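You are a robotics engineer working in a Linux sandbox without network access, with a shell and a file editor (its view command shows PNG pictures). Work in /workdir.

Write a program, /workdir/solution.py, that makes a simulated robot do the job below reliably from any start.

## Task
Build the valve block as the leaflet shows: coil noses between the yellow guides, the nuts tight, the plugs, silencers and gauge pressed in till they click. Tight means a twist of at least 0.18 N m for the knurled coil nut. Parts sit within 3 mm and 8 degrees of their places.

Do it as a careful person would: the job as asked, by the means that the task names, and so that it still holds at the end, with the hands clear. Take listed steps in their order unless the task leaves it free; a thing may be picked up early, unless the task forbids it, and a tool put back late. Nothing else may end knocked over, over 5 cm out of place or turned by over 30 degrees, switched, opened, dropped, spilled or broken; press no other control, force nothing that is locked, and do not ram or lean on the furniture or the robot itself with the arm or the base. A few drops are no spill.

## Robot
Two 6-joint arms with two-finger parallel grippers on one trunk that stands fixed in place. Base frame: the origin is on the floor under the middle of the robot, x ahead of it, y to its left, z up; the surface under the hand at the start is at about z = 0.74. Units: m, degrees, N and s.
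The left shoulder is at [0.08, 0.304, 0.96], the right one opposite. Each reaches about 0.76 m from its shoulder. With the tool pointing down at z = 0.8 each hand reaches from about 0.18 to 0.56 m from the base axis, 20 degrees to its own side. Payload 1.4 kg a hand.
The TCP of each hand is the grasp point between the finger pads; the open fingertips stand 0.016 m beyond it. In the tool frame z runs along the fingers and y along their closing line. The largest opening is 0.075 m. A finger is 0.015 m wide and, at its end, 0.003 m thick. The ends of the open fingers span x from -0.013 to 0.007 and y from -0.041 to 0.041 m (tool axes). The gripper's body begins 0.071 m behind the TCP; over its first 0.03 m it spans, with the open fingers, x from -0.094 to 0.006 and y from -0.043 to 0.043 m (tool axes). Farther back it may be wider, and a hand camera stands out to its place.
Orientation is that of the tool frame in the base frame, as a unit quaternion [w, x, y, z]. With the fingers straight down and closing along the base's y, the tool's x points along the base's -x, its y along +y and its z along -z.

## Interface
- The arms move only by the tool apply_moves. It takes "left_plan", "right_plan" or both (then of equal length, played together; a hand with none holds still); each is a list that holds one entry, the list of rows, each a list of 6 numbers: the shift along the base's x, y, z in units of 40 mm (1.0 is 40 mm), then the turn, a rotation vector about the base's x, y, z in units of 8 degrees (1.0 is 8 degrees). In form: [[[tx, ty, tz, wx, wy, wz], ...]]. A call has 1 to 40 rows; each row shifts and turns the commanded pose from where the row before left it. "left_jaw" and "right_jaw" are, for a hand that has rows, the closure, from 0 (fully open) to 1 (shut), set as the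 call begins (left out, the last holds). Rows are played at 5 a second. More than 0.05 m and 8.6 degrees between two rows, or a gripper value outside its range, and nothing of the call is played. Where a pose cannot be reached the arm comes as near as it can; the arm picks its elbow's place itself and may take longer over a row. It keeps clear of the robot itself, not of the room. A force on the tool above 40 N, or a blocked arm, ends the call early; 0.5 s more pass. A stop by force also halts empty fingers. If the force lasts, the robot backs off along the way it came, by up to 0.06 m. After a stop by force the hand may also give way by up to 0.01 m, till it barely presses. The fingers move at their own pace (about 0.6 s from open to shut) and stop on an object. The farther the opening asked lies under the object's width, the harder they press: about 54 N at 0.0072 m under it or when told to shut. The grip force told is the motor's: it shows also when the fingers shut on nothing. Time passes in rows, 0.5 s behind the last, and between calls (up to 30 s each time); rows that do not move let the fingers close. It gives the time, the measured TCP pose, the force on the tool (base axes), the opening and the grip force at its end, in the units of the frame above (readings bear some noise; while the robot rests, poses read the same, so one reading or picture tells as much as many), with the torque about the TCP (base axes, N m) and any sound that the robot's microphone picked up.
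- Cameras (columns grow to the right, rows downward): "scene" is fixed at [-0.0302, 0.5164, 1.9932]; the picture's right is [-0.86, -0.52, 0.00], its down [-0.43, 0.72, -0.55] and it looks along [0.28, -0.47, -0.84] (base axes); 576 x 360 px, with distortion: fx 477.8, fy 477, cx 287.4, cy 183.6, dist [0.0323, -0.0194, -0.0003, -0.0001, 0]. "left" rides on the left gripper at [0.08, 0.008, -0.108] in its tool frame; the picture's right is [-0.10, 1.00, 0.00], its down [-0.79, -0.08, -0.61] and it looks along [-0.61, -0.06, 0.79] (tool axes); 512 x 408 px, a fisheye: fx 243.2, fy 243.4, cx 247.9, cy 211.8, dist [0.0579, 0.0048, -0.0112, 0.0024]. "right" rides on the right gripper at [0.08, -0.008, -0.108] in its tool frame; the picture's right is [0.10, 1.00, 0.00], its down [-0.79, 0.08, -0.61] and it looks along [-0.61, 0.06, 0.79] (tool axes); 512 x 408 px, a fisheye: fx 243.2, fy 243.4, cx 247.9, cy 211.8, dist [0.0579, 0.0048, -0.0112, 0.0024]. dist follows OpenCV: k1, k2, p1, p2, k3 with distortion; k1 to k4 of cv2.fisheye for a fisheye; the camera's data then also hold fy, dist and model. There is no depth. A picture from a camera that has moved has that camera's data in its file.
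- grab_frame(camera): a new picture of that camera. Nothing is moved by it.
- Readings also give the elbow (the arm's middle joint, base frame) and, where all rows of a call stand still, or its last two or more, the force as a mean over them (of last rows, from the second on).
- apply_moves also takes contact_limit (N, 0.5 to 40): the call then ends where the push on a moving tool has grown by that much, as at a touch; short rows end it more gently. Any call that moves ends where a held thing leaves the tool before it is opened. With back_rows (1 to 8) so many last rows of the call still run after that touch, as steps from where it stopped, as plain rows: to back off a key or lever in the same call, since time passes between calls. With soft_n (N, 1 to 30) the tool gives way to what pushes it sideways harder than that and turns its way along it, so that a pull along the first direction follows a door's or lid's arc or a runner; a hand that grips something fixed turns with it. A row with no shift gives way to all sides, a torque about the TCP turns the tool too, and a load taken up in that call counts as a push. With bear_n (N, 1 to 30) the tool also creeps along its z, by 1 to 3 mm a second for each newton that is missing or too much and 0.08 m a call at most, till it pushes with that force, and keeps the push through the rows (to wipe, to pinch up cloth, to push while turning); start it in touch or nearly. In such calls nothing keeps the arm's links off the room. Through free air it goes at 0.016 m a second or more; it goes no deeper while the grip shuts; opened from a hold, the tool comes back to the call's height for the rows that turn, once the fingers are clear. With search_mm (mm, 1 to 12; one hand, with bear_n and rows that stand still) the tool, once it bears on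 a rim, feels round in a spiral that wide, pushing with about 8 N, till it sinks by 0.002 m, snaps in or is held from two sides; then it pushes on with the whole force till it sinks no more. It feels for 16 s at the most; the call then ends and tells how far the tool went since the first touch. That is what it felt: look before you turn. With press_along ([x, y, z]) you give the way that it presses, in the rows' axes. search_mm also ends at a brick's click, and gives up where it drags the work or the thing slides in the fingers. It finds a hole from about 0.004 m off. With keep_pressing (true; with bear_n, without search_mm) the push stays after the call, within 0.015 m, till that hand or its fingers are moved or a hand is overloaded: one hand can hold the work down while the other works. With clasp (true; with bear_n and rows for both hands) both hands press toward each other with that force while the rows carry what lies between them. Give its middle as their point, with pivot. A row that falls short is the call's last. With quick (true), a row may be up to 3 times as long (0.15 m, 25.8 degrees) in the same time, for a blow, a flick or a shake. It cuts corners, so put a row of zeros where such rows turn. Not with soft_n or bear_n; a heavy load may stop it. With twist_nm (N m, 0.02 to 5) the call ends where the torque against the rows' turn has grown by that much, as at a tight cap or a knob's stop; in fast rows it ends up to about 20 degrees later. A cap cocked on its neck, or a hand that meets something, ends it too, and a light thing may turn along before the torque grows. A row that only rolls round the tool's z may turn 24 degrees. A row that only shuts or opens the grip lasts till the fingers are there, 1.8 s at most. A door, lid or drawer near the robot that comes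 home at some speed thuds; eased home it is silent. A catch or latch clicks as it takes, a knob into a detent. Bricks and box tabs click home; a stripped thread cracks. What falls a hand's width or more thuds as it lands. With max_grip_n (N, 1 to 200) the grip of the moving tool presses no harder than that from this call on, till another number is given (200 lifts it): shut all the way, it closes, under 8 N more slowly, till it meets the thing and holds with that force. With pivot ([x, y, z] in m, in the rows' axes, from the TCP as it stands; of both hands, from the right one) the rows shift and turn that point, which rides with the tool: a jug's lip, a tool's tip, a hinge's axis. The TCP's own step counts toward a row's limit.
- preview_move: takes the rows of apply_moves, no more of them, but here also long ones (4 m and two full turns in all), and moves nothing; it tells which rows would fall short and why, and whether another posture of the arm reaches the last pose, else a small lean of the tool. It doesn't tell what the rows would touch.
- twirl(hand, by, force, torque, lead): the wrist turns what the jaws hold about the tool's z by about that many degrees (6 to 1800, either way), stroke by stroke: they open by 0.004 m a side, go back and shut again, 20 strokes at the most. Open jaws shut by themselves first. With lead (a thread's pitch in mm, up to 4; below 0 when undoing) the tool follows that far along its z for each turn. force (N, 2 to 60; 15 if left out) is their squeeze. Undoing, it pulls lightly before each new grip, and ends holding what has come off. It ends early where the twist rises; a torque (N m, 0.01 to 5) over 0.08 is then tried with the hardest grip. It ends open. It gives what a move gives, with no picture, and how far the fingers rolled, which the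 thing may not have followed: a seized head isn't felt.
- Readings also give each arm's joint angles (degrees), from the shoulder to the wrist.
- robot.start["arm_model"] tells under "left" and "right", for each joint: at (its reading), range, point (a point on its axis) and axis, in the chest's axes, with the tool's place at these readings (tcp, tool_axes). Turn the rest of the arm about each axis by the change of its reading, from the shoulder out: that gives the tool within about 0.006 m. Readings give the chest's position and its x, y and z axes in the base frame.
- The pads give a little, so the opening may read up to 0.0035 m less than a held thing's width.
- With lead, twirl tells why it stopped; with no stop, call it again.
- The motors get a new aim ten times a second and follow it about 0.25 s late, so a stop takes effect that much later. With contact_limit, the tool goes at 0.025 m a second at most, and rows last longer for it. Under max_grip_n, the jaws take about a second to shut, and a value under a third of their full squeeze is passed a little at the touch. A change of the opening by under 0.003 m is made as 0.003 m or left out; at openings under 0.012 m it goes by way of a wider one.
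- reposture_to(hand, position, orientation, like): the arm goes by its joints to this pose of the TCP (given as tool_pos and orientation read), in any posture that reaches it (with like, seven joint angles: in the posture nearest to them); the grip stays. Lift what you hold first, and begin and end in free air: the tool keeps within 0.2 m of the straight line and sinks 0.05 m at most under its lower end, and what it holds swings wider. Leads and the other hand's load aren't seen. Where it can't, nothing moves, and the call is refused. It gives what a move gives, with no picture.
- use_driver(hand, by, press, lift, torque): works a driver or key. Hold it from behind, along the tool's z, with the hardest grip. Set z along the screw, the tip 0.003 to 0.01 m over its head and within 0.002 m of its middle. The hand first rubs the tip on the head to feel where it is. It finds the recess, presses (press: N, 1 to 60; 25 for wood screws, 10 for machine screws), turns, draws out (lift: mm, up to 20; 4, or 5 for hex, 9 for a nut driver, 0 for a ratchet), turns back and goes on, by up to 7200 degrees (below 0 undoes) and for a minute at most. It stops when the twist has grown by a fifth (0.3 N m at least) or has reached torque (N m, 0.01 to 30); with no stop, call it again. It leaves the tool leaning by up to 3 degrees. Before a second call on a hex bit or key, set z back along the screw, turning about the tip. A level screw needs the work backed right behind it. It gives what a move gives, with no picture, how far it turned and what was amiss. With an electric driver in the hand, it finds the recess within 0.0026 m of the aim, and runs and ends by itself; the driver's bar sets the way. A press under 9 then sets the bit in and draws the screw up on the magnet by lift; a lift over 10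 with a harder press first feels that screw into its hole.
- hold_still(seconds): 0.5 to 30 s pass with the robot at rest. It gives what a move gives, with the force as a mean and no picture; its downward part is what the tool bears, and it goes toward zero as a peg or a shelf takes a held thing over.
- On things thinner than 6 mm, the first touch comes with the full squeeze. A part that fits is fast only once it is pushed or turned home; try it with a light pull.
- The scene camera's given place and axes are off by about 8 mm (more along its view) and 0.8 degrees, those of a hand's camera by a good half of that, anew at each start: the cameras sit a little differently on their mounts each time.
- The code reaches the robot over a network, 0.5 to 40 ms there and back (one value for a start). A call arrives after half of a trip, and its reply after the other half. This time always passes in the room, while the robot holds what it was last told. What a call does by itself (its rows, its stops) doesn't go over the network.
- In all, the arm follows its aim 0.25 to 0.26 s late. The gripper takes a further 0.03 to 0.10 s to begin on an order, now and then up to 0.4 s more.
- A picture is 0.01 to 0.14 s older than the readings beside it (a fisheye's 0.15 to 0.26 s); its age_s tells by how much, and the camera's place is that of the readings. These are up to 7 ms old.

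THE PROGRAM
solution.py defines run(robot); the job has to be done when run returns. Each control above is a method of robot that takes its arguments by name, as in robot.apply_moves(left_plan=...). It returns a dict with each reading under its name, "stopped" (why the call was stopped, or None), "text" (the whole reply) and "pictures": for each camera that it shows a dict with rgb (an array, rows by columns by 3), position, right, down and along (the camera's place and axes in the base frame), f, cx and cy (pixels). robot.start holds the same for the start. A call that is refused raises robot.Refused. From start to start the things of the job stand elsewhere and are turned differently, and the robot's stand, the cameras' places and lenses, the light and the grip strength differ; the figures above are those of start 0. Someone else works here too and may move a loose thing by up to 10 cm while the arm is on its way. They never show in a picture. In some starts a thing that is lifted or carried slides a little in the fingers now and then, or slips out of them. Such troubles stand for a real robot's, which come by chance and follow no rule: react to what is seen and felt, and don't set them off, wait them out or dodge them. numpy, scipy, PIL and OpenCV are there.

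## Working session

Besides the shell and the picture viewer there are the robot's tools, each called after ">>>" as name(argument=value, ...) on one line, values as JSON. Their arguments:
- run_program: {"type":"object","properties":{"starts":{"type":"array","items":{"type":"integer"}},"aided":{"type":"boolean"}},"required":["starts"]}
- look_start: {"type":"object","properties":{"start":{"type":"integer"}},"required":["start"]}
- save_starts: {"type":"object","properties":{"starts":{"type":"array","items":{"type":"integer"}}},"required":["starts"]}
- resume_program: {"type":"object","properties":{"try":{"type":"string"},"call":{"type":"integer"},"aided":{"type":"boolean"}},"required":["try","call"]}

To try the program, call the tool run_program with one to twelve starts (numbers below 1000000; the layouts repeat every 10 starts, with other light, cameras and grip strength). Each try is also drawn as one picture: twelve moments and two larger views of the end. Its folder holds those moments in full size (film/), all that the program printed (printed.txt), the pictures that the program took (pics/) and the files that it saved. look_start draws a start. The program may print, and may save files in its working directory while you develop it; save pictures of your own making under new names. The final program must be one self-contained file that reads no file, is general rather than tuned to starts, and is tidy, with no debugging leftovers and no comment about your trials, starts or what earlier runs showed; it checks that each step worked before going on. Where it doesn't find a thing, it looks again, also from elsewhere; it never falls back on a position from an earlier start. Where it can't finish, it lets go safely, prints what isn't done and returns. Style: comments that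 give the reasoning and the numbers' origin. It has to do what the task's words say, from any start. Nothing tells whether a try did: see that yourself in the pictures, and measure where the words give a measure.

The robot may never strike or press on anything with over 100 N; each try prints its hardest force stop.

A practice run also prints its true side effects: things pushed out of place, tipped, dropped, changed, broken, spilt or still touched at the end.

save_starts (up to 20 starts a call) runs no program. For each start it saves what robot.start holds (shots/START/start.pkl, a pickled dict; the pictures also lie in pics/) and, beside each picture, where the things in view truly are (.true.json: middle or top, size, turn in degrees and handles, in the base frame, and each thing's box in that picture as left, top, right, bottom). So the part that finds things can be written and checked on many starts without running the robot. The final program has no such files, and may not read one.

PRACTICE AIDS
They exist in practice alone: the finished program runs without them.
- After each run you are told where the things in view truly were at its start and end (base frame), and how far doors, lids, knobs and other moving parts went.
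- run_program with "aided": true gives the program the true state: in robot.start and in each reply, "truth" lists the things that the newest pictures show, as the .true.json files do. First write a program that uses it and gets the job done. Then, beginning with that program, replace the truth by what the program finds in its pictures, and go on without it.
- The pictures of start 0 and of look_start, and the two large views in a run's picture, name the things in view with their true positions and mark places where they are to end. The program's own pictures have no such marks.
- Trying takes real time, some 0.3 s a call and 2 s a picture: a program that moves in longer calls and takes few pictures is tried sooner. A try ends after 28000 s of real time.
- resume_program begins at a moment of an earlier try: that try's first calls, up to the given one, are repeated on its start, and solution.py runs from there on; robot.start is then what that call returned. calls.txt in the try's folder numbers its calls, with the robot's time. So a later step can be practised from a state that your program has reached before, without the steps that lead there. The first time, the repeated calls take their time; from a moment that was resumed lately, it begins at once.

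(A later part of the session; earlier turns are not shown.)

```bash
cd /workdir; cat src/70_plan.py
```

```text
# ---------------------------------------------------------------------------
# Choosing grips and ways.  With the fingers straight down an arm reaches only
# about 500 mm, so far places need a tilted hand, and where no one grip suits
# both ends a part is set down on the bench in between and taken anew.
# ---------------------------------------------------------------------------

# The grip point's height on the part and its distance beyond the TCP; then, for each side
# from which the part can be taken: the azimuth, the width there and the y of its middle.
HOLDS = {
    "coil": (19, 6, [(0, 42.5, -6.45), (90, 24, 0), (180, 42.5, -6.45), (270, 24, 0)]),
    "nut": (11, 9, [(0, 25.6, 0)]),
    "plug": (22.5, 7, [(0, 15.4, 0), (90, 21, 0)]),
    "silencer": (34, 3, [(0, 15.6, 0)]),
    "gauge": (33, 6, [(0, 39.4, 0)]),
}
TILTS = np.arange(-30, 62, 5) * DEG
# At this tilt an upright push passes through the soft wrist joints and does not bend them.
BEST_TILT = 13 * DEG
GAP = 11.0          # by how much the fingers open wider than a part
ROBOT_FRONT = 185.0     # the trunk's plate ends here


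class Grip:
    """A way to hold a part: `tool` is the hand's pose in the part's frame."""

    def __init__(self, kind, azimuth, width, middle, tilt):
        height, depth, _ = HOLDS[kind]
        axes = hand_down(azimuth * DEG, tilt)
        self.tool, self.width, self.tilt = pose(np.array([0, middle, height]) - depth * axes[:, 2], axes), width, tilt


GRIPS = {kind: [Grip(kind, *side, tilt) for side in HOLDS[kind][2] for tilt in TILTS] for kind in HOLDS}


def alike(kind, place):
    """The poses that cannot be told from this one."""
    return np.array([place @ upright(0, 0, 0, a) for a in np.arange(0, 2 * np.pi - 1e-6, PERIOD[kind] or 10 * DEG)])


def turned_like(kind, place, model):
    """Of the poses that cannot be told from `place`, the one whose turn is nearest to the model's."""
    turn = yaw_of(inverse(place) @ model)
    return place @ upright(0, 0, 0, turn - wrap(turn, PERIOD[kind]) if PERIOD[kind] else turn)


@functools.lru_cache(None)
def hand_balls(opening, mirror):
    """Balls (x, y, z, radius) that stand for the hand in the tool frame."""
    waist, heel, tip, back = np.array([-28, 2, -12]), np.array([-74, 3, -62]), TIP * (1, 0, 1), np.array([-5.5, 2.5, 15])
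    blade = np.vstack([between(TIP, KNEE, 5), between(KNEE, HIP, 4)[1:], between(tip, KNEE * (1, 0, 1), 3),
                       between(back, waist, 5), between(waist, heel, 5)[1:], [(1, 3, 15.5), (-2, 5, 0), (-8, 6, -12),
                                                                              (-14, 11, -32), (-30, 12, -50)]])
    balls = [np.c_[on_finger(blade, opening, finger), np.zeros(len(blade))] for finger in (1, -1)]
    side = max(31, opening / 2 + 13)
    balls += [[(x, y, -75, 13) for x in (-82, -56, -30, -3) for y in (-side, 0, side)],
              [(86, -8 * mirror, -116, 24), (40, 0, -118, 12), (-44, 0, -125, 42), (-44, 0, -166, 48)]]
    return np.vstack(balls)


def room(world, arm, tools, opening, without=(), load=None):
    """The least gap between the hand at each pose and what is known; `load` adds the balls of a held part."""
    balls = hand_balls(round(opening), arm.mirror)
    if load is not None:
        balls = np.vstack([balls, load])
    points = balls[:, :3] @ np.swapaxes(tools[:, :3, :3], 1, 2) + tools[:, None, :3, 3]
    right, left = world.bench_sides()
    gaps = np.minimum.reduce([points[..., 2] - BENCH_TOP, points[..., 1] - right - 25, left + 60 - points[..., 1],
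                              np.maximum(points[..., 0] - ROBOT_FRONT, points[..., 2] - 900)])
    for body in world.scene(*without):
        local = carry(inverse(body.pose), points)
        outside = np.maximum(body.shape.corners[0] - local, local - body.shape.corners[-1]).max(-1)
        near = outside < balls[:, 3] + 25
        # The leaflet's place is known less well than the others'.
        gaps[near] = np.minimum(gaps[near], body.shape.clearance(local[near]) - 8 * (body is world.leaflet))
    return (gaps - balls[:, 3]).min(1)


def slack(arm, tools):
    """How far the joints stay from their limits at these poses.

    A nearly straight elbow has little reach left in it, so there 2.5 mm count as a degree.
    """
    q = arm.calibration.joints(tools)
    reach = (UPPER_ARM + FOREARM) * (np.cos((JOINT_LOW[2] - KINK) / 2) - np.cos(np.maximum(q[..., 2] - KINK, 0) / 2))
    return np.minimum(np.minimum(q - JOINT_LOW, JOINT_HIGH - q).min(-1), reach / 2.5 * DEG)


def awkwardness(world, arm, tools, width, without, height):
    """A cost for coming straight down to each pose from this height; infinite where the hand cannot."""
    column = tools[:, None] + np.multiply.outer(np.linspace(0, height, 3), pose(UP) - np.eye(4))
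    margin, cost = slack(arm, column).min(1), np.full(len(tools), np.inf)
    able = margin > 2 * DEG
    if able.any():
        gap = room(world, arm, column[able].reshape(-1, 4, 4), width + GAP, without).reshape(able.sum(), -1).min(1)
        gap = np.minimum(gap, room(world, arm, tools[able], width, without))
        cost[able] = np.where(gap > 1, 6 / np.clip(gap, 1, 12) + 6 * DEG / np.minimum(margin[able], 20 * DEG), np.inf)
    return cost


def grip_costs(world, arm, part, places, grips, height=28):
    """The awkwardness of each grip (columns) with the part at each of these places (rows)."""
    return np.stack([awkwardness(world, arm, places @ grip.tool, grip.width, [part], height)
                     for grip in grips], 1)


def free_spots(world, arms, count=5):
    """Places on the bare bench, well away from all things and its edges, that both arms reach best."""
    roomy = cv2.erode(world.bare.astype(np.uint8), np.ones((9, 9)), borderValue=0) > 0
    spots = MAP[roomy & (MAP[..., 0] >= ROBOT_FRONT + 95)]
    gap = np.min([body.shape.clearance(carry(inverse(body.pose), spots)) for body in world.scene()], axis=0)
    cost = np.max([norm(spots[:, :2] - arm.shoulder[:2]) for arm in arms], axis=0) - 2 * np.minimum(gap, 90)
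    best = sorted(((-c, pose(spot)) for c, spot in zip(cost[gap > 45], spots[gap > 45])), key=lambda entry: -entry[0])
    return [place for _, place in distinct(best, 110, 1, count)]


def plan_leg(world, arms, part, seat, seat_costs):
    """The next carry of a part toward its seat: (cost, arm, grip, the part's pose, where it goes).

    `seat_costs` gives, for each arm, the awkwardness of each grip at the seat.
    """
    grips, starts = GRIPS[part.name], alike(part.name, part.pose)
    taking = {arm: grip_costs(world, arm, part, starts, grips) for arm in arms}
    pressing = np.array([((grip.tilt - BEST_TILT) / (22 * DEG)) ** 2 for grip in grips])
    putting = {arm: seat_costs[arm] + pressing for arm in arms}
    options = [(arm, putting[arm], seat) for arm in arms]
    if min((taking[arm].min(0) + putting[arm]).min() for arm in arms) > 6:
        for spot in free_spots(world, arms):
            places = alike("nut", spot)
            there = {arm: grip_costs(world, arm, part, places, grips) for arm in arms}
            onward = np.min([(there[arm] + putting[arm]).min(1) for arm in arms], axis=0)
            onward = np.tile(onward.reshape(len(starts), -1).min(0), len(starts))
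            # A second carry takes time and is one more chance for a slip; a silencer stands on a thin stem.
            extra = 5 if part.name == "silencer" else 2.5
            options += [(arm, there[arm][k] + onward[k] + extra + 0.3 * pressing, place) for arm in arms for k, place in enumerate(places)]
    arm, rest, goal = min(options, key=lambda option: (taking[option[0]].min(0) + option[1]).min())
    start, grip = np.unravel_index((taking[arm] + rest).argmin(), taking[arm].shape)
    return (taking[arm] + rest).min(), arm, grips[grip], starts[start], goal


def load_balls(arm):
    if not arm.held:
        return None
    shape = arm.held.shape
    middles = np.vstack([shape.middle - shape.half * UP, shape.middle + shape.half * UP])
    ring = np.array([(1, 1, 0), (1, -1, 0), (-1, 1, 0), (-1, -1, 0)]) * 0.85
    points = (middles[:, None] + ring * np.tile(shape.half, (2, 1))[:, None]).reshape(-1, 3)
    return np.c_[carry(arm.grip, points), np.zeros(len(points))]


def joint_line(a, b):
    """From a to b in steps that move the tool by about 25 mm."""
    return between(a, b, int(np.abs((b - a) / (3, 3, 4, 5, 6, 8)).max() / DEG) + 2)[1:]


def way(world, arm, goal, opening):
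    """Joint angles that lead to the goal: up, across and down, no higher than needed."""
    def raised(tool, rise):
        return within_limits(arm.calibration.joints(shifted(tool, UP * rise)))

    def gaps(path):
        return room(world, arm, arm.calibration.tool(path), opening, [arm.held], load_balls(arm))

    start, best = arm.tool, (-np.inf, None)
    for up, down in sorted(itertools.product((0, 25, 50, 90, 140, 200), repeat=2), key=sum):
        first = [raised(start, rise) for rise in np.linspace(0, up, int(up / 20) + 2)[1:]] if up else [arm.q]
        last = [raised(goal, rise) for rise in np.linspace(down, 0, int(down / 20) + 2)] if down else [raised(goal, 0)]
        middle = joint_line(first[-1], last[0])
        # Moving fast, the arm trails and sags by up to 15 mm; on a short way it keeps closer.
        spare = gaps(middle).min() - min(18, 0.3 * norm(goal[:3, 3] - start[:3, 3]))
        if spare > best[0]:
            best = (spare, np.vstack([first, middle, last[1:] + last[-1:] * 2]))
        if spare > 0:
            break
    if best[0] < -12:
        raise Trouble("no free way")
    return best[1]


def viewpoint(world, arm, point, distance, side=0.0):
    """A hand pose that shows the point above the fingers, as steeply as the arm can, from about that side."""
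    toward = np.arctan2(*(point - arm.shoulder)[1::-1])
    choices = np.array(list(itertools.product(np.arange(-75, 76, 15), np.arange(-5, 60, 5), (1, 1.2, 1.5, 2, 2.6))))
    axes = np.array([hand_down(toward + turn * DEG, tilt * DEG) for turn, tilt, _ in choices])
    # This direction of the tool frame lies midway between the fingertips and the picture's top.
    sight = np.array([-0.3, 0, 0.954]) * distance * choices[:, 2:] + arm.calibration.mount[:3, 3]
    tools = np.array([pose(point - r @ s, r) for r, s in zip(axes, sight)])
    cost = np.abs(choices[:, 0] - side) / 20 + np.abs(choices[:, 1] - 5) / 15 + 5 * (choices[:, 2] - 1)
    able = slack(arm, tools) > 3 * DEG
    able[able] = room(world, arm, tools[able], FULL_OPENING, [arm.held], load_balls(arm)) > 22
    if not able.any():
        raise Trouble("no place to look from")
    return tools[able][cost[able].argmin()]
```

```bash
cd /workdir; cat src/80_job.py
```

```text
# ---------------------------------------------------------------------------
# The job.
# ---------------------------------------------------------------------------

# The leaflet's steps in their order: each part's pose when it is home, in the manifold's frame.
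SEATS = {
    "coil": [upright(x, STEM_Y, 62.6) for x in VALVES],
    "nut": [upright(x, STEM_Y, 92.5) for x in VALVES],
    "plug": [upright(x, SOCKET_Y, 41) for x in VALVES],
    "silencer": [upright(*port, 33.4) for port in EXHAUSTS],
    "gauge": [upright(*GAUGE_PORT, 33.4)],
}
# For each kind: its height over its seat when it stands on the rim, the height under which
# it has surely entered, and the push that makes it enter.
ENTRY = {"coil": (39.5, 33, 4), "nut": (9.8, 8.3, 4), "plug": (8.3, 4.5, 20), "silencer": (13, 8, 6), "gauge": (14, 9, 6)}
NUT_WIDTH = GRIPS["nut"][0].width
ORIGIN = np.zeros(3)


class Job:
    def __init__(self, robot):
        self.world = World()
        self.arms = [Arm(robot, side) for side in ("left", "right")]
        self.working = None

    # ----- getting about

    def park(self, arm):
        """Fold the arm to its own side, clear of a wall at the bench's end."""
        right, left = self.world.bench_sides()
        out = np.clip((-right if arm.mirror > 0 else left) - 170, 300, 520) - abs(arm.shoulder[1])
        azimuth = -arm.mirror * np.arcsin(out / 270)
        place = arm.shoulder + (270 * np.cos(azimuth), 270 * np.sin(azimuth), 30)
        arm.play(way(self.world, arm, pose(place, hand_down(azimuth, 15 * DEG)), arm.opening))

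    def go(self, arm, goal, opening=None):
        for other in self.arms:
            if other is not arm and self.working is not arm and self.working in (None, other):
                self.park(other)
        self.working = arm
        arm.play(way(self.world, arm, goal, max(opening or 0, arm.opening)), opening)

    def nearest_arm(self, point):
        return min(self.arms, key=lambda arm: norm(point - arm.shoulder) - 60 * (arm is self.working))

    def look_at(self, point, distance, side=0.0):
        arm = self.nearest_arm(point)
        self.go(arm, viewpoint(self.world, arm, point, distance, side), FULL_OPENING)
        return self.world.look(arm)

    # ----- finding things

    def survey(self):
        """Look over the bench from high up; nothing is known yet, so the hands stay 250 mm above it."""
        world = self.world

        def move(arm, x, y, tilt):
            goal = joints_for(arm.shoulder, pose((x, -arm.mirror * y, 1005), hand_down(arm.mirror * (300 - y) / 1200, tilt * DEG)))
            arm.play([*joint_line(arm.q, goal), goal], FULL_OPENING)

        shots = {arm: [] for arm in self.arms}
        for arm in self.arms:
            move(arm, 400, 300, 10)
            shots[arm].append((arm.picture(), arm.q))
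        views = []
        for stop in ((420, 70, 15), (340, 130, 5), (500, 160, 28), (380, -20, 25)):
            for arm in self.arms:
                if arm.calibration.sightings and len(world.holders) == len(STOCK):
                    continue
                move(arm, *stop)
                shots[arm].append((arm.picture(), arm.q))
                move(arm, 400, 300, 10)
                if arm.gain is None:
                    arm.meet_camera([picture for picture, _ in shots[arm]])
                for picture, q in shots[arm][::-1]:
                    view, _ = arm.view(picture, q, FULL_OPENING)
                    if world.anchor(arm, view, q) or arm.calibration.sightings:
                        world.map_bench(view)
                        views.append(view)
                shots[arm] = []
            if views:
                world.find_leaflet(views)
            for view in views:
                world.find_holders(view)
        if not all(arm.calibration.sightings for arm in self.arms):
            raise Trouble("the manifold is not to be seen")

    def take_stock(self):
        world = self.world
        for holder in world.holders:
            for side in (0, 45, -45):
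                view, _ = self.look_at(holder.position + UP * 20, 230, side)
                if holder.name not in STOCK:
                    world.find_holder(view, holder, holder.pose, np.arange(0, 180, 7.5) * DEG, 60)
                world.take_stock(view, holder)
                world.name_holder(holder)
                if holder.name in STOCK and all(len(world.loose(kind)) == count for kind, count in STOCK[holder.name].items()):
                    break

    def hunt(self, part):
        """Look for a lost part round where it was, from three sides, and then all over the bench."""
        world, last = self.world, part.position * (1, 1, 0) + BENCH_TOP * UP
        right, left = world.bench_sides()
        spots = [np.array([x, y, BENCH_TOP]) for x in (330, 480, 630) for y in np.arange(max(right, -700) + 100, min(left, 700), 180)]
        looks = [(last, side) for side in (0, 60, -60)] + [(spot, 0) for spot in sorted(spots, key=lambda spot: norm(spot - last))]
        for point, side in looks:
            try:
                view, _ = self.look_at(point + UP * 20, 240, side)
            except Trouble:
                continue
            if any(world.find_part(view, part, point, 110, fallen) for fallen in (False, True)):
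                part.state = "loose"
                return
        raise Trouble(f"a {part.name} is nowhere to be seen")

    # ----- taking and carrying

    def take(self, arm, part, grip, place):
        """Pick the part up; False if it is not where the grip was planned for."""
        world, planned = self.world, place @ grip.tool
        part.pose = place
        # The first picture has to look down on the part, also from a tilted hand.
        rise = max(70, 125 + part.middle[2] - (planned @ arm.calibration.mount)[2, 3])
        self.go(arm, shifted(planned, UP * rise), grip.width + GAP)
        view, seen = world.look(arm)
        if part not in seen and not world.find_part(view, part, part.position, 110):
            part.state = "lost"
            return False
        part.pose = turned_like(part.name, part.pose, place)
        tool = part.pose @ grip.tool
        if norm(difference(tool, planned)[:3]) > 12 or np.isinf(awkwardness(world, arm, tool[None], grip.width, [part], 28)):
            return False
        views = [view]
        for rise in (28, 0):
            arm.glide(shifted(part.pose @ grip.tool, UP * rise), step=7)
            if world.look_closer(arm, views, dict.fromkeys([part, *seen]))[part] < 0.25:
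                raise Trouble(f"the {part.name} is no longer there")
        arm.settle(part.pose @ grip.tool, ORIGIN, 1.5, 1.2)
        arm.set_opening(0)
        if not -4 < arm.opening - grip.width < 1.5:
            raise Trouble(f"the fingers missed the {part.name}")
        # Closing, the pads centre the part and set it square to them.
        off = as_six(inverse(arm.tool) @ part.pose @ grip.tool) * (1, 0, 1, 0, 1, 0)
        arm.held, part.state = part, "held"
        arm.grip = arm.first_grip = nudge(off) @ inverse(grip.tool)
        start = arm.tool
        arm.glide(shifted(start, UP * 26), step=5)
        # A part that binds in its nest lifts the holder, whose edge weighs 4.5 N and holds the arm back.
        if arm.tool[2, 3] - start[2, 3] < 16 and arm.force[2] < -3.5:
            arm.glide(start, step=4)
            self.let_go(arm, "loose")
            raise Trouble(f"the {part.name} is caught")
        return True

    def let_go(self, arm, state):
        arm.set_opening(arm.opening + GAP + 1)
        arm.held.state, arm.held = state, None
        arm.glide(shifted(arm.tool, UP * 35), step=8)

    def carry_to(self, arm, place, rise, turn=0):
        """Bring the held part over the place, turned whichever way round suits the arm; gives that pose.

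        A round part is set so that the arm can go on turning it clockwise by `turn` degrees.
        """
        part = arm.held
        places = alike(part.name, place)
        cost = awkwardness(self.world, arm, places @ inverse(arm.grip), arm.opening + 1, [part], rise)
        cost = cost + sum(np.isinf(np.roll(cost, k + 1)) for k in range(turn // 10))
        place = places[np.where(np.isfinite(cost), cost, 100 - slack(arm, places @ inverse(arm.grip))).argmin()]
        self.go(arm, shifted(place, UP * rise) @ inverse(arm.grip))
        self.world.look(arm)
        return place

    def set_down(self, arm, place):
        place = self.carry_to(arm, place, 20)
        arm.press(place @ inverse(arm.grip), 3, step=4)
        part = arm.held
        self.let_go(arm, "loose")
        self.world.put_to_rest(part)

    def seat_costs(self, kind, seat):
        part = Body(kind, SHAPES[kind], seat)
        return {arm: grip_costs(self.world, arm, part, alike(kind, seat), GRIPS[kind], ENTRY[kind][0] + 10).min(0)
                for arm in self.arms}

    def fetch(self, kind, seat):
        """Get a part of this kind into a hand that can bring it to the seat; gives that arm."""
        world, costs = self.world, self.seat_costs(kind, seat)
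        for _ in range(8):
            if not world.loose(kind):
                self.hunt(world.missing(kind))
            part, (cost, arm, grip, place, goal) = min(((part, plan_leg(world, self.arms, part, seat, costs))
                                                        for part in world.loose(kind)), key=lambda plan: plan[1][0])
            if np.isinf(cost):
                raise Trouble(f"no grip brings a {kind} to its place")
            if self.take(arm, part, grip, place):
                if goal is seat:
                    return arm
                self.set_down(arm, goal)
        raise Trouble(f"no {kind} could be fetched")

    # ----- fitting

    def insert(self, arm, seat):
        """Set the held part on its stem or in its port, and push it home; gives the seat as the part is turned."""
        part, world = arm.held, self.world
        rim, inside, push = ENTRY[part.name]
        seat = self.carry_to(arm, seat, rim + 14, 90 * (part.name == "nut"))
        ahead = unit(np.cross(arm.tool[:3, 1], UP))

        def above(rise, forth=0.0, turn=0.0):
            return shifted(seat @ upright(0, 0, 0, turn), UP * rise + forth * ahead) @ inverse(arm.grip)

        def height():
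            return part.position[2] - seat[2, 3]

        arm.heard = ""
        # The pads centre the part, so a miss is likeliest along them.
        for attempt, forth in enumerate((0, 0, 2, -2, 4, -4)):
            arm.glide(above(rim + 4, forth), step=3)
            world.look(arm)
            arm.settle(above(rim + 3, forth), arm.grip[:3, 3], 0.6, 1.5)
            arm.press(above(rim - 3, forth), push)
            if attempt and height() > inside:
                arm.feel_in(max(push, 8), 4)
                arm.press(shifted(arm.tool, -UP), push)
            if self.start_nut(arm) if part.name == "nut" else (height() <= inside or "snap" in arm.heard):
                break
        else:
            raise Trouble(f"the {part.name} does not go in")
        if part.name == "coil":
            # A nose that lands on a guide stays 8.7 mm too high, and is turned off it.
            for turn in (0, 4, -4, 8, -8):
                arm.press(above(0, turn=turn * DEG), 8, step=4)
                if height() < 4.5:
                    break
            else:
                raise Trouble("the coil does not go down")
        elif part.name != "nut":
            for force in (14, 20, 26, 32):
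                if "snap" not in arm.heard:
                    arm.press(above(0), force, step=4)
            if "snap" not in arm.heard:
                raise Trouble(f"the {part.name} does not click")
        return seat

    def start_nut(self, arm):
        """Turn the held nut as far as the arm goes; True if its thread then holds it."""
        nut = arm.held
        tools = np.array([turned(arm.tool, -UP * a * DEG, nut.position) for a in range(0, 130, 8)])
        count = np.r_[np.isfinite(awkwardness(self.world, arm, tools[1:], arm.opening + 1, [nut], 8)), False].argmin()
        path = arm.calibration.joints(tools[:count + 1])
        arm.play([*(arm.bearing(q, 3) for q in path), path[-1], path[-1]])
        return arm.holds_fast()

    def strokes(self, nut, seat):
        """The arm, and its hand's poses, for the longest clockwise stroke round a nut.

        Held 3 mm higher than for carrying, the pads stay off the coil and meet the nut all the way down.
        """
        best = (-np.inf, None, None)
        for arm, grip in itertools.product(self.arms, GRIPS["nut"]):
            tools = np.array([upright(*seat[:3, 3] + 3 * UP, -a * DEG) for a in range(0, 360, 8)]) @ grip.tool
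            able = np.isfinite(awkwardness(self.world, arm, tools, grip.width, [nut], 8))
            for first in np.flatnonzero(able & ~np.roll(able, 1)):
                count = np.roll(able, -first).argmin()
                merit = count * np.cos(grip.tilt) * (1.3 if arm is self.working else 1)
                best = max(best, (merit, arm, np.roll(tools, -first, 0)[:count]), key=lambda entry: entry[0])
        if best[1] is None or len(best[2]) < 3:
            raise Trouble("no hand can turn the nut")
        return best[1:]

    def turn_nut(self, arm, seat, tool, angles, squeeze, torque):
        """One stroke from this pose and back; gives the angle at which the torque was reached, or None."""
        for rise in (0, 3):
            arm.settle(shifted(tool, UP * rise), ORIGIN, 2, 1.5)
            arm.set_opening(0, squeeze)
            # Fingers that close on the coil's top edge stay wider, and would take it for a tight nut.
            if -3 < arm.opening - NUT_WIDTH < 0.7:
                break
            arm.set_opening(NUT_WIDTH + GAP)
            self.world.look(arm)
        else:
            raise Trouble("the fingers missed the nut")
        arm.play([arm.q] * 2)
        start = arm.tool
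        path = arm.calibration.joints(np.array([turned(start, -UP * a * DEG, seat[:3, 3]) for a in angles]))
        free = arm.play([*path, path[-1]], twist_nm=torque)
        angle = -yaw_of(arm.tool @ inverse(start)) / DEG
        angle = wrap(angle - 150, 360) + 150
        arm.set_opening(NUT_WIDTH + GAP)
        back = [turned(tool, -UP * a * DEG, seat[:3, 3]) for a in (*np.arange(angle, 0, -8), 0, 0, 0)]
        arm.play(arm.calibration.joints(np.array(back)))
        return None if free else angle

    def tighten(self, nut, seat):
        """Run the nut down its six turns with a light grip, then pull it up slowly with the hardest."""
        arm, tools = self.strokes(nut, seat)
        sweep = 8 * (len(tools) - 1)
        self.go(arm, shifted(tools[0], UP * 30), NUT_WIDTH + GAP)
        self.world.look(arm)
        arm.glide(tools[0], step=6)
        for stroke in range(8 * 360 // sweep + 3):
            if self.turn_nut(arm, seat, tools[0], np.arange(8, sweep + 1, 8), 25, 0.15) is not None:
                # Twice the 0.18 N m asked for, as the reading is rough; the pads slip from about 0.45 N m on.
                for torque in (0.38, 0.38, 0.38, 0.3):
                    angle = self.turn_nut(arm, seat, tools[0], np.arange(1.5, min(sweep, 30), 1.5), FULL_SQUEEZE, torque)
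                    if angle is not None and angle < 4:
                        arm.glide(shifted(arm.tool, UP * 35), step=8)
                        return
            if stroke % 3 == 2:
                self.world.look(arm)
        raise Trouble("the nut does not get tight")

    def measure(self, part, seat):
        """See how high a part that was let go sits over its seat."""
        for side in (None, 50, -50):
            view, _ = self.world.look(self.working) if side is None else self.look_at(part.middle, 200, side)
            best = (MATCHED, None)
            for rise in (0, 4, 8):
                part.pose = shifted(seat, UP * rise)
                share, _, _ = fit(view, self.world.scene(), {part: spread((0.2, 0.2, 3), (0.3, 0.3, 3))}, reaches=(5, 3, 2, 1.5))
                best = max(best, (share[part], part.pose), key=lambda entry: entry[0])
            if best[1] is not None:
                part.pose = best[1]
                return part.position[2] - seat[2, 3]
        part.state = "lost"
        raise Trouble(f"the {part.name} is not on its seat")

    def fit_part(self, kind, seat):
        part = next((part for part in self.world.parts if (part.name, part.state) == (kind, "placed")), None)
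        if part:
            seat = turned_like(kind, seat, part.pose)
        else:
            arm = self.fetch(kind, seat)
            part, seat = arm.held, self.insert(arm, seat)
            self.let_go(arm, "placed")
        height = self.measure(part, seat)
        if kind == "nut":
            self.tighten(part, seat)
            height = self.measure(part, seat)
        if height > 3:
            raise Trouble(f"the {kind} stands {height:.0f} mm too high")
        part.state = "home"

    def recover(self):
        """Get the working hand empty and clear."""
        arm, world = self.working, self.world
        seats = [world.manifold.pose @ seat for seat in SEATS[arm.held.name]] if arm.held else []
        if any(norm(seat[:3, 3] - arm.held.position) < 10 for seat in seats) and arm.holds_fast():
            self.let_go(arm, "placed")
        elif arm.held:
            arm.glide(shifted(arm.tool, UP * 45), step=6)
            self.set_down(arm, min(free_spots(world, [arm]), key=lambda spot: norm(spot[:3, 3] - arm.tool[:3, 3])))
        else:
            arm.set_opening(min(arm.opening + GAP, FULL_OPENING))
            arm.glide(shifted(arm.tool, UP * 30), step=8)

    def persist(self, step, *arguments, tries=6):
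        """Do a step, clearing up and beginning it anew after trouble."""
        for attempt in range(tries):
            try:
                if self.working and (attempt or self.working.held):
                    self.recover()
                return step(*arguments)
            except Trouble as trouble:
                self.note(trouble)
        raise Trouble("a step failed again and again")

    def build(self):
        for kind, seats in SEATS.items():
            seats = [self.world.manifold.pose @ seat for seat in seats]
            # The seat that is hardest to reach comes first, while its neighbours are still empty.
            for seat in sorted(seats, key=lambda seat: -min(cost.min() for cost in self.seat_costs(kind, seat).values())):
                self.persist(self.fit_part, kind, seat)

    def withdraw(self):
        if self.working:
            self.park(self.working)

    def note(self, trouble):
        print("Trouble:", trouble)


def run(robot):
    job = Job(robot)
    for steps in ((job.survey, job.take_stock, job.build), (job.withdraw,)):
        try:
            for step in steps:
                job.persist(step, tries=1 if step == job.build else 3)
        except Trouble as trouble:
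            print("Giving up:", trouble)
    for kind, seats in SEATS.items():
        count = len(seats) - sum((part.name, part.state) == (kind, "home") for part in job.world.parts)
        if count:
            print(f"Not done: {count} of {len(seats)} {kind}s.")
```

```bash
cd /workdir; cat dev/log.py dev/x8.py dev/tr.sh dev/lg.sh dev/sv.py dev/t35.py dev/lib.py dev/build.py; ls runs | tail -20
```

```text
import pickle,time,traceback
np.set_printoptions(precision=1,suppress=True,linewidth=250)
WALL={}; T0=time.time(); LOGF=open('log.txt','w'); SNAPS=[]; CTX=dict(n=0,t=0,truth=None,seat=None,M=None,job=None)
NM={'fittings holder':'fittings holder','solenoid holder':'solenoid holder','indicator plug':'plug','silencer':'silencer','pressure gauge':'gauge','solenoid coil':'coil','knurled coil nut':'nut','valve manifold':'manifold'}
HT=dict(plug=14,silencer=23,gauge=21,coil=15,nut=8)
def L(*a): print(f"[{CTX['n']} {CTX['t']:.0f}]",*a,file=LOGF,flush=True)
class Spy:
    def __init__(s,r): s._r=r; s.start=r.start; s.Refused=r.Refused; s.note(r.start)
    def note(s,r):
        for t in r.get('truth') or []:
            if t['name']=='valve manifold': CTX['M']=upright(*(np.array(t['centre'][:2])*1e3),740,t['yaw']*DEG)
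    def __getattr__(s,k):
        f=getattr(s._r,k)
        def g(**kw):
            CTX['n']+=1; t0=time.time(); r=f(**kw); WALL[k]=WALL.get(k,np.zeros(2))+(1,time.time()-t0); CTX['t']=r.get('t',CTX['t']); CTX['last']=r
            if k=='grab_frame': CTX['truth']=r.get('truth')
            odd=[l for l in r['text'].split('\n') if not l.startswith(('t:','left_','right_','chest','left joints','right joints'))]
            if odd and k!='grab_frame': L('   TEXT',k,' | '.join(odd)[:300])
            return r
        return g
def short(x): return getattr(x,'side',None) or getattr(x,'name',None) or (x if isinstance(x,(str,int,float)) else x[:3,3].round() if getattr(x,'shape',0)==(4,4) else f'w{x.width} tilt{x.tilt/DEG:.0f}' if isinstance(x,Grip) else str(x) if isinstance(x,Exception) else '')
def wrap_method(cls,name,after=None):
    f=getattr(cls,name)
    def g(s,*a,**k):
        if not after: L(name,*map(short,a))
        r=f(s,*a,**k)
        if after: after(s,r,*a)
        return r
    setattr(cls,name,g)
D6=np.array([1,1,1,1/DEG,1/DEG,1/DEG])
def rel(arm):
    if arm.held and CTX['seat'] is not None and norm(arm.held.position-CTX['seat'][:3,3])<70:
        x=inverse(CTX['seat'])@arm.held.pose; return f"foot {x[:3,3]} lean {x[:2,2]/DEG} yaw {wrap(yaw_of(x),PERIOD[arm.held.name] or 1e-9)/DEG:.1f}"
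    return f'tool {arm.tool[:3,3]}'
def true_of(w,part):
    T=[t for t in CTX['truth'] or [] if NM.get(t['name'])==part.name]
    if not T or CTX['M'] is None: return ''
    C=CTX['M']@inverse(w.manifold.pose); off=np.array((0,-6.3*(part.name=='coil'),HT[part.name])); c=carry(C@part.pose,off)
    t=min(T,key=lambda t:norm(np.array(t['centre'])*1e3-c)); tc=np.array(t['centre'])*1e3
    s=f" ERR {(c-tc)@CTX['M'][:3,:3]} tilt {t['tilt']}"
    if CTX['seat'] is not None and norm(tc-carry(C@CTX['seat'],off))<70: s+=f" TRUE {carry(inverse(C@CTX['seat']),tc)-off} yaw {wrap(t['yaw']-yaw_of(CTX['M'])/DEG,360):.0f}"
    return s
def after_play(s,r,path,*a): CTX.setdefault('zs',[]).append(s.tool[2,3]); L('  play',s.side[0],len(path),rel(s),'F',s.force,'w',round(s.opening,1))
FITS=[]; _fit=fit
def fit(view,scene,free,*a,**k):
    r=_fit(view,scene,free,*a,**k); FITS.append({b:(r[0][b],r[1][b]) for b in free}); return r
def after_look(w,r,arm,*a):
    v,seen=r if not a else (a[0][0],a[1])
    SNAPS.append(dict(n=CTX['n'],grip=arm.grip if arm.held else None,side=arm.side,rgb=cv2.imencode('.png',np.clip(v.rgb,0,255).astype(np.uint8))[1],lens=(v.focal,v.centre,v.dist),cam=v.pose,free=np.packbits(v.free),q=arm.q,opening=arm.opening,bodies=[(b.name,b.pose,b.state) for b in w.scene()],truth=CTX['truth'],mount=arm.calibration.mount,tool=arm.tool,M=CTX['M'],seat=CTX['seat']))
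    first=next((f for f in FITS if w.manifold in f),{}); part=arm.held or CTX.get('part')
    sh=max([f[part][0] for f in FITS if part in f]+[-1]); FITS.clear()
    L('  look',' '.join(f'{b.name[:2]}{s:.2f}/{c}' for b,(s,c) in first.items() if c),'seen',len(seen),f'sh{sh:.2f}',rel(arm),true_of(w,part) if part else '','grip' if arm.held else '',as_six(arm.grip)[:3] if arm.held else '')
wrap_method(Arm,'play',after_play); wrap_method(World,'look',after_look); wrap_method(World,'look_closer',after_look)
for n in('press','feel_in'): wrap_method(Arm,n)
for n,f in list(vars(Job).items()):
    if callable(f) and n not in('__init__','nearest_arm','go','seat_costs','measure','note','turn_nut','persist'): wrap_method(Job,n)
wrap_method(Job,'measure',lambda s,r,part,seat:(L('MEASURE',part.name,f'{r:.1f} sh {max(f[part][0] for f in FITS if part in f):.2f}',true_of(s.world,part)),FITS.clear()))
wrap_method(Job,'turn_nut',lambda s,r,arm,seat,tool,angles,sq,tq:L('TURN',angles[-1],sq,tq,r if r is None else round(r,1)))
_hf=Arm.holds_fast
def holds_fast(s):
    z=s.tool[2,3]; CTX['zs']=[]; r=_hf(s); L('PULL',r,f"{CTX['zs'][0]-z:.1f}",rel(s)); return r
Arm.holds_fast=holds_fast
def _pre(name,fn):
    f=getattr(Job,name)
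    def g(s,*a): fn(s,*a); return f(s,*a)
    setattr(Job,name,g)
_pre('fit_part',lambda s,k,seat:CTX.update(seat=seat)); _pre('take',lambda s,a,p,*r:CTX.update(part=p))
Job.note=lambda s,t:L('TROUBLE',t)
def dump(job=None):
    L('WALL',round(time.time()-T0),WALL,'cpu',time.process_time())
    pickle.dump(SNAPS,open('snaps.pkl','wb'))
_run=run; _init=Job.__init__
def _keep(s,r): CTX['job']=s; _init(s,r)
Job.__init__=_keep
def run(robot):
    try: _run(Spy(robot))
    except Exception: L(traceback.format_exc()); print(traceback.format_exc()[-300:])
    n=sum(p.state=='home' for p in CTX['job'].world.parts); L('DONE',n); print('home',n); dump()
#!/bin/bash
for d in /workdir/runs/$1_start*; do echo "== ${d##*/} $(grep -c '] take ' $d/log.txt) takes, $(grep -c feel_in $d/log.txt) feels, $(grep -c '] hunt' $d/log.txt) hunts, $(grep -c thud $d/log.txt) thuds $(grep -o 'WALL [0-9]*' $d/log.txt)"; grep -E "TROUBLE|Traceback" $d/log.txt | sed -E 's/TROUBLE //; s/; the commanded.*//' | cut -c1-110 | awk '{k=$0; sub(/^[^]]*\]/,"",k); if(k==p){n++}else{if(n)print "   x"n+1; print; n=0}; p=k} END{if(n)print "   x"n+1}'; done
#!/bin/bash
# lg.sh run from to [width]
awk -v a=$2 -v b=$3 '{n=substr($1,2)+0; if ($1 ~ /^\[/ && n>=a && n<=b) print}' /workdir/runs/$1/log.txt | sed -E 's/ +/ /g; s/\[ /[/g; s/ \]/]/g' | cut -c1-${4:-170}
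from lib import *
import sys
def load(run): return pickle.load(open(f'/workdir/runs/{run}/snaps.pkl','rb'))
def toview(e):
    v=View.__new__(View); v.focal,v.centre,v.dist=e['lens']; v.pose=e['cam']; v.rgb=cv2.imdecode(e['rgb'],1).astype(np.float32); v.image=v.rgb@OPPONENT.T.astype(np.float32)
    v.free=np.unpackbits(e['free']).reshape(v.rgb.shape[:2])>0; return v
def tobodies(e):
    out=[]
    for n,p,s in e['bodies']: b=Body(n,SHAPES[n],p); b.state=s; out.append(b)
    return out
def toworld(e):
    W=World(); B=tobodies(e); W.manifold=B[0]; W.leaflet=([b for b in B if b.name=='leaflet']+[None])[0]; W.holders=[b for b in B if 'holder' in b.name]; W.parts=[b for b in B if b.name in HOLDS]; return W
if __name__=='__main__':
    # sv.py run cols scale [crop=x0,y0,x1,y1] [raw] calls...
    S=load(sys.argv[1]); cols=int(sys.argv[2]); k=int(sys.argv[3]); crop=None; ims=[]; raw=False
    for a in sys.argv[4:]:
        if a.startswith('crop='): crop=list(map(int,a[5:].split(','))); continue
        if a=='raw': raw=not raw; continue
        e=min(S,key=lambda e:abs(e['n']-int(a))); B=tobodies(e)
        im=draw(toview(e),[] if raw else B,B,k=k,crop=crop).copy(); cv2.putText(im,str(e['n']),(4,16),0,0.6,(0,255,255),2); ims.append(im)
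    mont(ims,cols,'/workdir/dev/m.png')
from picks import *
def true_scene(e,S,M):
    """bodies at their true places, in the run's world frame"""
    C=e['bodies'][0][1]@inverse(M); B=truth_bodies(e['truth']); out=[]
    for b in B:
        b.pose=C@b.pose
        if b.name=='manifold': b.pose=e['bodies'][0][1]
        if b.name in HOLDS and norm(b.position[:2]-e['bodies'][0][1][:2,3])<160: continue
        out.append(b)
    return out
if __name__=='__main__':
  for run in sys.argv[1:]:
    S=load(run); M,res,n=true_manifold(S); print(run,n,end=': '); k=0
    for e in S:
        if any(b[2]=='held' for b in e['bodies']): continue
        v=toview(e); B=true_scene(e,S,M); W=World(); H=[b for b in B if 'holder' in b.name and W.in_view(v,b) and norm(b.position[:2]-v.pose[:2,3])<200]
        if not H: continue
        h=H[0]; W.holders=H; W.parts=[b for b in B if b.name in HOLDS]; R=W.riders(h); best=(0,)
        for dz in(0,6,-6,12,-12):
            v.pose=shifted(e['cam'],UP*dz); v.pose=shifted(v.pose,-best_shift(v,B,[h,*R],16)); keep=[b.pose for b in R]
            sh,c,_=fit(v,B,{h:FIXED}|{b:spread((.5,.5,.3),(.5,.5,1)) for b in R},spread([8]*3,[1]*3),(6,4,3,2,1.5,1.5))
            for b,p in zip(R,keep): b.pose=p
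            best=max(best,(sum(sh[b]*c[b] for b in sh)/sum(c.values()),v.pose,sh[h]),key=lambda x:x[0])
            if best[0]>.7: break
        d=difference(e['cam'],best[1]); at=carry(e['cam']@inverse(best[1]),h.position)-h.position
        print(f"{e['n']}{e['side'][0]} s{best[0]:.2f} at({at[0]:.0f},{at[1]:.0f},{at[2]:.1f}) r({d[3]/DEG:.1f},{d[4]/DEG:.1f})",end='; '); k+=1
        if k>=9: break
    print()
import sys,glob,pickle,time,os
sys.path.insert(0,'/workdir/dev')
for f in sorted(glob.glob('/workdir/src/*.py')): exec(compile(open(f).read(),f,'exec'))
from mont import mont
np.set_printoptions(precision=2,suppress=True,linewidth=200)
def draw(view,bodies,scene=None,k=2,crop=None):
    im=cv2.resize(np.clip(view.rgb,0,255).astype(np.uint8)[:,:,::-1],None,fx=k,fy=k,interpolation=cv2.INTER_CUBIC).copy()
    for b in bodies:
        l,a,st,_=visible_edges(view,b,scene or bodies)
        for p,s in zip(view.project(carry(b.pose,l)),st):
            q=(p+.5)*k-.5; cv2.circle(im,(int(q[0]*16),int(q[1]*16)),12,(0,0,255) if norm(s)>0 else (0,255,0),-1,cv2.LINE_AA,4)
    if crop: im=im[crop[1]*k:crop[3]*k,crop[0]*k:crop[2]*k]
    return im
def snaps(run): return [e for e in pickle.load(open(f'/workdir/runs/{run}/out.pkl','rb')) if e['kind']=='snap']
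def read(r,side):
    q=r[side+'_orientation']; return pose(1000*np.array(r[side+'_tool_pos']),Rotation.from_quat([*q[1:],q[0]]).as_matrix())
SH=dict(left=np.array([60,300,960.]),right=np.array([60,-300,960.]))
D6=np.array([1,1,1,1/DEG,1/DEG,1/DEG])
NM={'fittings holder':'fittings holder','solenoid holder':'solenoid holder','indicator plug':'plug','silencer':'silencer','pressure gauge':'gauge','solenoid coil':'coil','knurled coil nut':'nut','valve manifold':'manifold'}
def truth_bodies(things):
    out=[];seen=set()
    for t in things:
        k=(t['name'],tuple(t['centre']))
        if k in seen or t['name'] not in NM: continue
        seen.add(k); n=NM[t['name']]; p=upright(t['centre'][0]*1e3,t['centre'][1]*1e3,740 if 'holder' in n or n=='manifold' else 750,t['yaw']*DEG)
        if n=='coil': p=p@pose((0,6,0))
        out.append(Body(n,SHAPES[n],p))
    return out
import sys,glob
src=''.join(open(f).read().rstrip()+'\n\n\n' for f in sorted(glob.glob('/workdir/src/*.py')))
extra=''.join(open('/workdir/dev/'+f).read()+'\n' for f in sys.argv[1:])
open('/workdir/solution.py','w').write((src+extra).rstrip()+'\n'); compile(src+extra,'s','exec'); print(len((src+extra).split('\n')),'lines')
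011_start15
011_start17
011_start18
012_start10
012_start13
012_start15
012_start17
013_start10
013_start11
013_start12
013_start13
013_start14
013_start15
013_start16
013_start17
013_start18
013_start19
014_start11
014_start14
014_start17
```

```bash
cd /workdir; dev/lg.sh 013_start11 548 564 260
```

```text
[548 1202] play r 20 tool [317.2 -389.6 990.4] F [1.1 0. 0.4] w 74.8
[549 1209] play l 36 tool [416.9 -113.4 850.9] F [-1.3 0.3 0.1] w 26.4
[550 1209] look fi0.76/451 ma0.86/123 seen 5 sh0.88 tool [418.1 -112.6 850.6] ERR [-0.1 -1.1 0.] tilt 0 
[551 1212] play l 9 tool [417.8 -115.9 811.1] F [-0.5 0.1 0.8] w 26.4
[552 1212] look pl0.79/75 pl0.92/75 si0.70/71 si0.81/72 ga0.88/75 ma0.80/86 fi0.64/437 seen 5 sh0.79 tool [418.3 -115.9 811.5] ERR [-0.1 -1.1 0.1] tilt 0 
[553 1214] play l 7 tool [417.8 -114.8 782.9] F [0.4 -1.1 0.] w 26.4
[554 1214] look pl0.75/75 pl1.00/59 si0.66/82 si0.81/83 ga0.78/32 ma0.65/65 fi0.70/398 seen 5 sh0.75 tool [417.7 -115. 782.7] ERR [0.1 -1.1 0.2] tilt 0 
[555 1216] play l 2 tool [418.1 -115.9 780.2] F [0.6 -0.1 0.7] w 26.4
[556 1217] play l 2 tool [417.1 -115. 775.9] F [-2.3 2.1 1.1] w 26.4
[557 1218] play l 2 tool [415.9 -113.9 773.3] F [1.3 -1.3 -0.4] w 26.4
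[558 1219] play l 2 tool [416.5 -114.2 775.6] F [1.3 -1.3 -0.8] w 26.4
[559 1220] play l 1 tool [416.8 -113.9 775.5] F [2.2 -2. 0.9] w 15.4
[560 1222] play l 8 tool [413.4 -109.8 784.4] F [0.6 0.1 -2.9] w 15.4
[560 1222] insert left [562. 109. 781.]
[560 1222] carry_to left [562. 109. 781.] 22.3 0
[561 1227] play l 22 foot [0.2 -1.8 26.4] lean [-0.2 0.4] yaw 0.2 F [-0.6 -0.2 0.6] w 15.2
[562 1227] look ma0.71/626 seen 1 sh0.77 foot [-1.1 0.1 28.5] lean [-1.7 0.6] yaw 0.2 ERR [0.4 0.4 0.5] tilt 2 TRUE [-2. -0.2 28.] yaw -180 grip [7.9 -0.1 23.5]
[563 1229] play l 8 foot [0.8 1. 10.5] lean [-0.7 0.] yaw 0.3 F [2.1 -0.5 0.3] w 15.2
[564 1229] look ma0.68/581 seen 1 sh0.67 foot [0.5 0.8 10.8] lean [1.5 0.2] yaw 0.2 ERR [0.8 0.3 1.8] tilt 1 TRUE [0.1 0.5 9.] yaw -180 grip [7.5 0.1 22.8]
```

```bash
cd /workdir; dev/lg.sh 013_start17 596 660 200
```

```text
[596 1170] play l 1 tool [503.4 -133.8 776.7] F [0.6 -0.4 -0.1] w 21.1
[597 1172] play l 8 tool [502. -131.9 796.7] F [1.4 -1.2 -0.8] w 21.1
[597 1172] insert left [640. 171. 781.]
[597 1172] carry_to left [640. 171. 781.] 22.3 0
[598 1179] play l 29 foot [3. -1.4 17.1] lean [-0.8 0.7] yaw 0.3 F [5.5 0.2 -0.7] w 21.1
[599 1179] look ma0.68/1020 seen 1 sh0.71 foot [4.2 1.4 18.9] lean [-0.7 1.2] yaw 0.3 ERR [-2.4 0. 1.9] tilt 2 TRUE [6.5 1.7 17.] yaw 1 grip [20.4 -0.1 19.2]
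[600 1181] play l 5 foot [0.8 0.3 14.6] lean [0.4 0.3] yaw 0.0 F [5. 1.1 -0.3] w 21.1
[601 1181] look ma0.65/990 seen 1 sh0.71 foot [2.6 0.3 13.6] lean [0.1 0.7] yaw -0.1 ERR [-0.5 0. 0.6] tilt 0 TRUE [3.1 0.4 13.] yaw 0 grip [20.4 -0.1 19.2]
[602 1182] play l 2 foot [3. -1. 9.4] lean [-0.8 0.1] yaw -0.1 F [-3.5 0.1 0.] w 21.1
[603 1183] play l 2 foot [0.9 -0.5 10.9] lean [-0.3 -0.1] yaw -0.1 F [-1.8 -0.9 0.1] w 21.1
[604 1184] play l 2 foot [-0.2 0.1 12.1] lean [0.1 -0.] yaw -0.0 F [-4.1 -1.1 1.] w 21.1
[604 1184] press [639. 175. 814.] 20
[605 1188] TEXT apply_moves heard: snap
[605 1188] play l 17 foot [1.7 0.3 -1.2] lean [0.3 0.3] yaw -0.0 F [-11.1 -0.5 1.1] w 21.1
[605 1188] let_go left placed
[606 1189] play l 1 foot [4.8 -1.4 -7.1] lean [-0.2 0.4] yaw -0.0 F [-6.3 -1.5 -0.2] w 33.1
[607 1191] play l 7 tool [631.9 176.4 828.8] F [-5.1 -1.3 -1.1] w 33.1
[608 1191] look ma0.66/1002 seen 0 sh-1.00 tool [632.4 176.6 828.7] ERR [3.8 -1.2 -7.1] tilt 1 TRUE [1. -0.1 0.] yaw 0 
[608 1191] MEASURE plug 0.5 sh 0.62 ERR [-0.9 0.1 0.5] tilt 1 TRUE [1. -0.1 0.] yaw 0
[608 1191] fit_part plug [584. 157. 781.]
[608 1191] fetch plug [584. 157. 781.]
[608 1191] take left plug w21 tilt30 [535. -84. 749.]
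[609 1200] play l 23 tool [530. -80.3 846.5] F [1.1 -0.5 0.1] w 33.1
[610 1200] look fi0.62/436 ma0.60/376 seen 4 sh0.92 tool [529.9 -79.2 849.4] ERR [1. 0.6 0.1] tilt 0 
[611 1202] play l 9 tool [530.2 -81.2 811.5] F [1.2 -0.3 0.3] w 33.1
[612 1202] look pl0.83/75 pl0.79/75 si0.90/83 si0.87/76 ma0.63/364 fi0.69/473 seen 4 sh0.83 tool [532.2 -79.6 811.8] ERR [-0.1 0.4 0.2] tilt 0 
[613 1205] play l 7 tool [530.3 -81.2 784.] F [0.7 0.1 1.3] w 33.1
[614 1205] look pl0.55/62 pl0.73/75 si0.88/83 si0.91/33 ma0.68/337 fi0.64/414 seen 4 sh0.55 tool [530.3 -81.5 784.1] ERR [-0.2 0.3 0.4] tilt 0 
[615 1206] play l 2 tool [529.3 -79.5 777.4] F [-3.7 3.7 2.] w 33.1
[616 1207] play l 2 tool [529.8 -81.6 775.2] F [1.1 -1. -0.5] w 33.1
[617 1208] play l 2 tool [529. -80.5 774.3] F [1.5 -2.5 -0.7] w 33.1
[618 1209] play l 2 tool [527.6 -79.7 774.6] F [-0.9 2.2 -0.4] w 33.1
[619 1210] play l 1 tool [528.2 -79.7 775.1] F [5.7 -5. 0.5] w 21.5
[620 1212] play l 8 tool [522.8 -74.3 781.9] F [2.1 -2.7 -4.2] w 21.5
[621 1213] play l 5 tool [521.6 -74.3 774.3] F [0.1 -0.6 1.5] w 21.5
[621 1213] let_go left loose
[622 1214] play l 1 tool [518.8 -71.1 769.8] F [2.1 -2.2 -0.7] w 33.5
[623 1216] play l 7 tool [515.2 -68. 797.4] F [0. -0.8 -0.7] w 33.5
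[623 1216] TROUBLE the plug is caught
[623 1216] recover
[624 1217] play l 1 tool [513. -66.3 794.1] F [-4.1 3.5 -1.1] w 44.5
[625 1219] play l 6 tool [509.5 -62.9 816.5] F [-0.1 1. -1.3] w 44.5
[625 1219] fit_part plug [584. 157. 781.]
[625 1219] fetch plug [584. 157. 781.]
[625 1219] take left plug w21 tilt30 [524. -73. 745.]
[626 1229] play l 6 tool [520. -71. 844.3] F [-2.4 2.4 0.1] w 32.5
[627 1229] look fi0.69/430 ma0.60/454 seen 3 sh0.29 tool [518.8 -72.2 843.9] ERR [6.4 -11.4 -0.] tilt 0 
[628 1232] play l 8 tool [521.2 -73.9 806.3] F [-0.9 -0.5 0.] w 32.5
[629 1232] look pl0.79/62 pl0.80/75 si0.92/83 si1.00/63 ma0.57/431 fi0.67/451 seen 4 sh0.85 tool [520.4 -74.3 806.1] ERR [0.2 0.3 0.2] tilt 0 
[630 1234] play l 6 tool [521. -74.7 781.4] F [-1.9 1.6 0.3] w 32.5
[631 1234] look pl0.63/62 pl0.79/75 si0.83/83 si0.96/24 ma0.58/382 fi0.62/408 seen 4 sh0.63 tool [520.6 -74.9 781.7] ERR [0.7 0.2 0.5] tilt 0 
[632 1236] play l 2 tool [519.6 -74.4 777.] F [3.3 -1.4 0.1] w 32.5
[633 1237] play l 2 tool [519.6 -74.2 776.6] F [-1.9 1.3 0.3] w 32.5
[634 1238] play l 2 tool [520.4 -73.8 776.8] F [-2. 2.7 -0.3] w 32.5
[635 1239] play l 2 tool [521.8 -74.9 777.3] F [0.3 -0.4 0.] w 32.5
[636 1240] play l 1 tool [521.1 -75.3 777.5] F [4.6 -4.1 0.5] w 21.1
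[637 1242] play l 8 tool [517.2 -72. 794.9] F [-0.9 0.3 -0.7] w 21.1
[637 1242] insert left [584. 157. 781.]
[637 1242] carry_to left [584. 157. 781.] 22.3 0
[638 1247] play l 22 foot [0.8 -1.8 23.9] lean [0.3 0.2] yaw 0.2 F [1.7 -0.3 0.5] w 21.1
[639 1247] look ma0.77/1037 seen 1 sh0.83 foot [1.2 -1.4 24.3] lean [0.3 1.2] yaw 0.1 ERR [-0.9 0.3 0.3] tilt 0 TRUE [2.2 -1.5 24.] yaw 0 grip [8.8 -0. 25.7]
[640 1249] play l 7 foot [2.1 -1.2 13.2] lean [0.3 0.4] yaw 0.2 F [1.5 -1. -0.2] w 21.1
[641 1249] look ma0.76/993 seen 1 sh0.74 foot [2.1 -0.7 13.2] lean [0.3 0.2] yaw 0.2 ERR [-0.2 -0.2 0.2] tilt 1 TRUE [2.4 -0.5 13.] yaw 0 grip [8.8 0. 25.6]
[642 1250] play l 2 foot [3.4 -2.4 8.4] lean [-0.7 0.2] yaw 0.2 F [-8.6 0.8 0.3] w 21.1
[643 1251] play l 2 foot [3.2 -1.4 8.9] lean [-0.4 0.1] yaw -0.0 F [-4.1 0.6 0.3] w 21.1
[644 1252] play l 2 foot [3.2 -1.4 9.1] lean [-0.4 0.1] yaw -0.0 F [-3.4 0. 0.4] w 21.1
[645 1253] play l 2 foot [3.1 -1.4 9.1] lean [-0.4 0.1] yaw -0.0 F [-3.6 0. 0.7] w 21.1
[645 1253] press [583. 162. 813.] 20
[646 1257] play l 16 foot [4.4 -1.3 7.3] lean [-0.7 -0.2] yaw -0.1 F [-2.8 0.3 0.2] w 21.1
[647 1259] play l 5 foot [4. -1.1 9.5] lean [-0.6 -0.3] yaw -0.0 F [-1.1 -0.1 -0.4] w 21.1
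[648 1259] look ma0.74/981 seen 1 sh0.72 foot [3.5 -1.9 9.4] lean [-0.6 0.3] yaw 0.1 ERR [-0.6 1.1 0.4] tilt 1 TRUE [3.9 -2.9 9.] yaw 0 grip [8.9 0.1 25.7]
[649 1260] play l 2 foot [3.1 -2. 9.6] lean [-0.5 0.3] yaw 0.1 F [-2.1 1.1 -0.2] w 21.1
[650 1261] play l 2 foot [2.5 -1.1 10.] lean [-0.4 0.3] yaw -0.1 F [-1.3 0. -0.4] w 21.1
[651 1262] play l 2 foot [-0.7 0.6 12.] lean [0.2 0.1] yaw -0.2 F [-1.5 -0.4 0.7] w 21.1
[652 1263] play l 2 foot [0.4 0.2 7.9] lean [-0.1 -0.2] yaw 0.1 F [2.6 -1. 1.1] w 21.1
[652 1263] press [582. 162. 813.] 20
[653 1266] TEXT apply_moves heard: snap
[653 1266] play l 15 foot [0.4 0.2 -0.1] lean [0.5 -0.2] yaw -0.1 F [5. -1. -0.4] w 21.1
[653 1266] let_go left placed
[654 1267] play l 1 foot [5. -2.2 -6.2] lean [-0.1 -0.] yaw -0.0 F [3.6 -0.1 -0.7] w 33.0
[655 1269] play l 7 tool [573.8 164.8 829.4] F [-0.4 -0.3 -2.1] w 33.0
[656 1269] look ma0.76/975 seen 0 sh-1.00 tool [573.5 164.4 829.2] ERR [3.5 -1.9 -6.2] tilt 1 TRUE [1.4 -0.3 0.] yaw 1 
[656 1269] MEASURE plug 0.5 sh 0.78 ERR [-1.2 0.3 0.5] tilt 1 TRUE [1.4 -0.3 0.] yaw 1
[656 1269] fit_part plug [528. 143. 781.]
[656 1269] fetch plug [528. 143. 781.]
[656 1269] take left plug w21 tilt40 [472. -186. 750.]
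[657 1277] play l 22 tool [465.4 -181.8 861.8] F [-5.6 7.8 0.3] w 33.0
[658 1277] look fi0.70/496 ma0.67/121 seen 3 sh0.99 tool [465.2 -182. 863.5] ERR [2.9 0.1 0.1] tilt 0 
[659 1280] play l 11 tool [465.1 -182.6 809.7] F [-1.9 1.1 0.6] w 33.0
[660 1280] look pl0.73/75 si0.84/69 si0.91/80 ma0.75/57 fi0.70/492 seen 3 sh0.73 tool [465.7 -181.1 810.1] ERR [2.8 -0.5 0.3] tilt 0 
```

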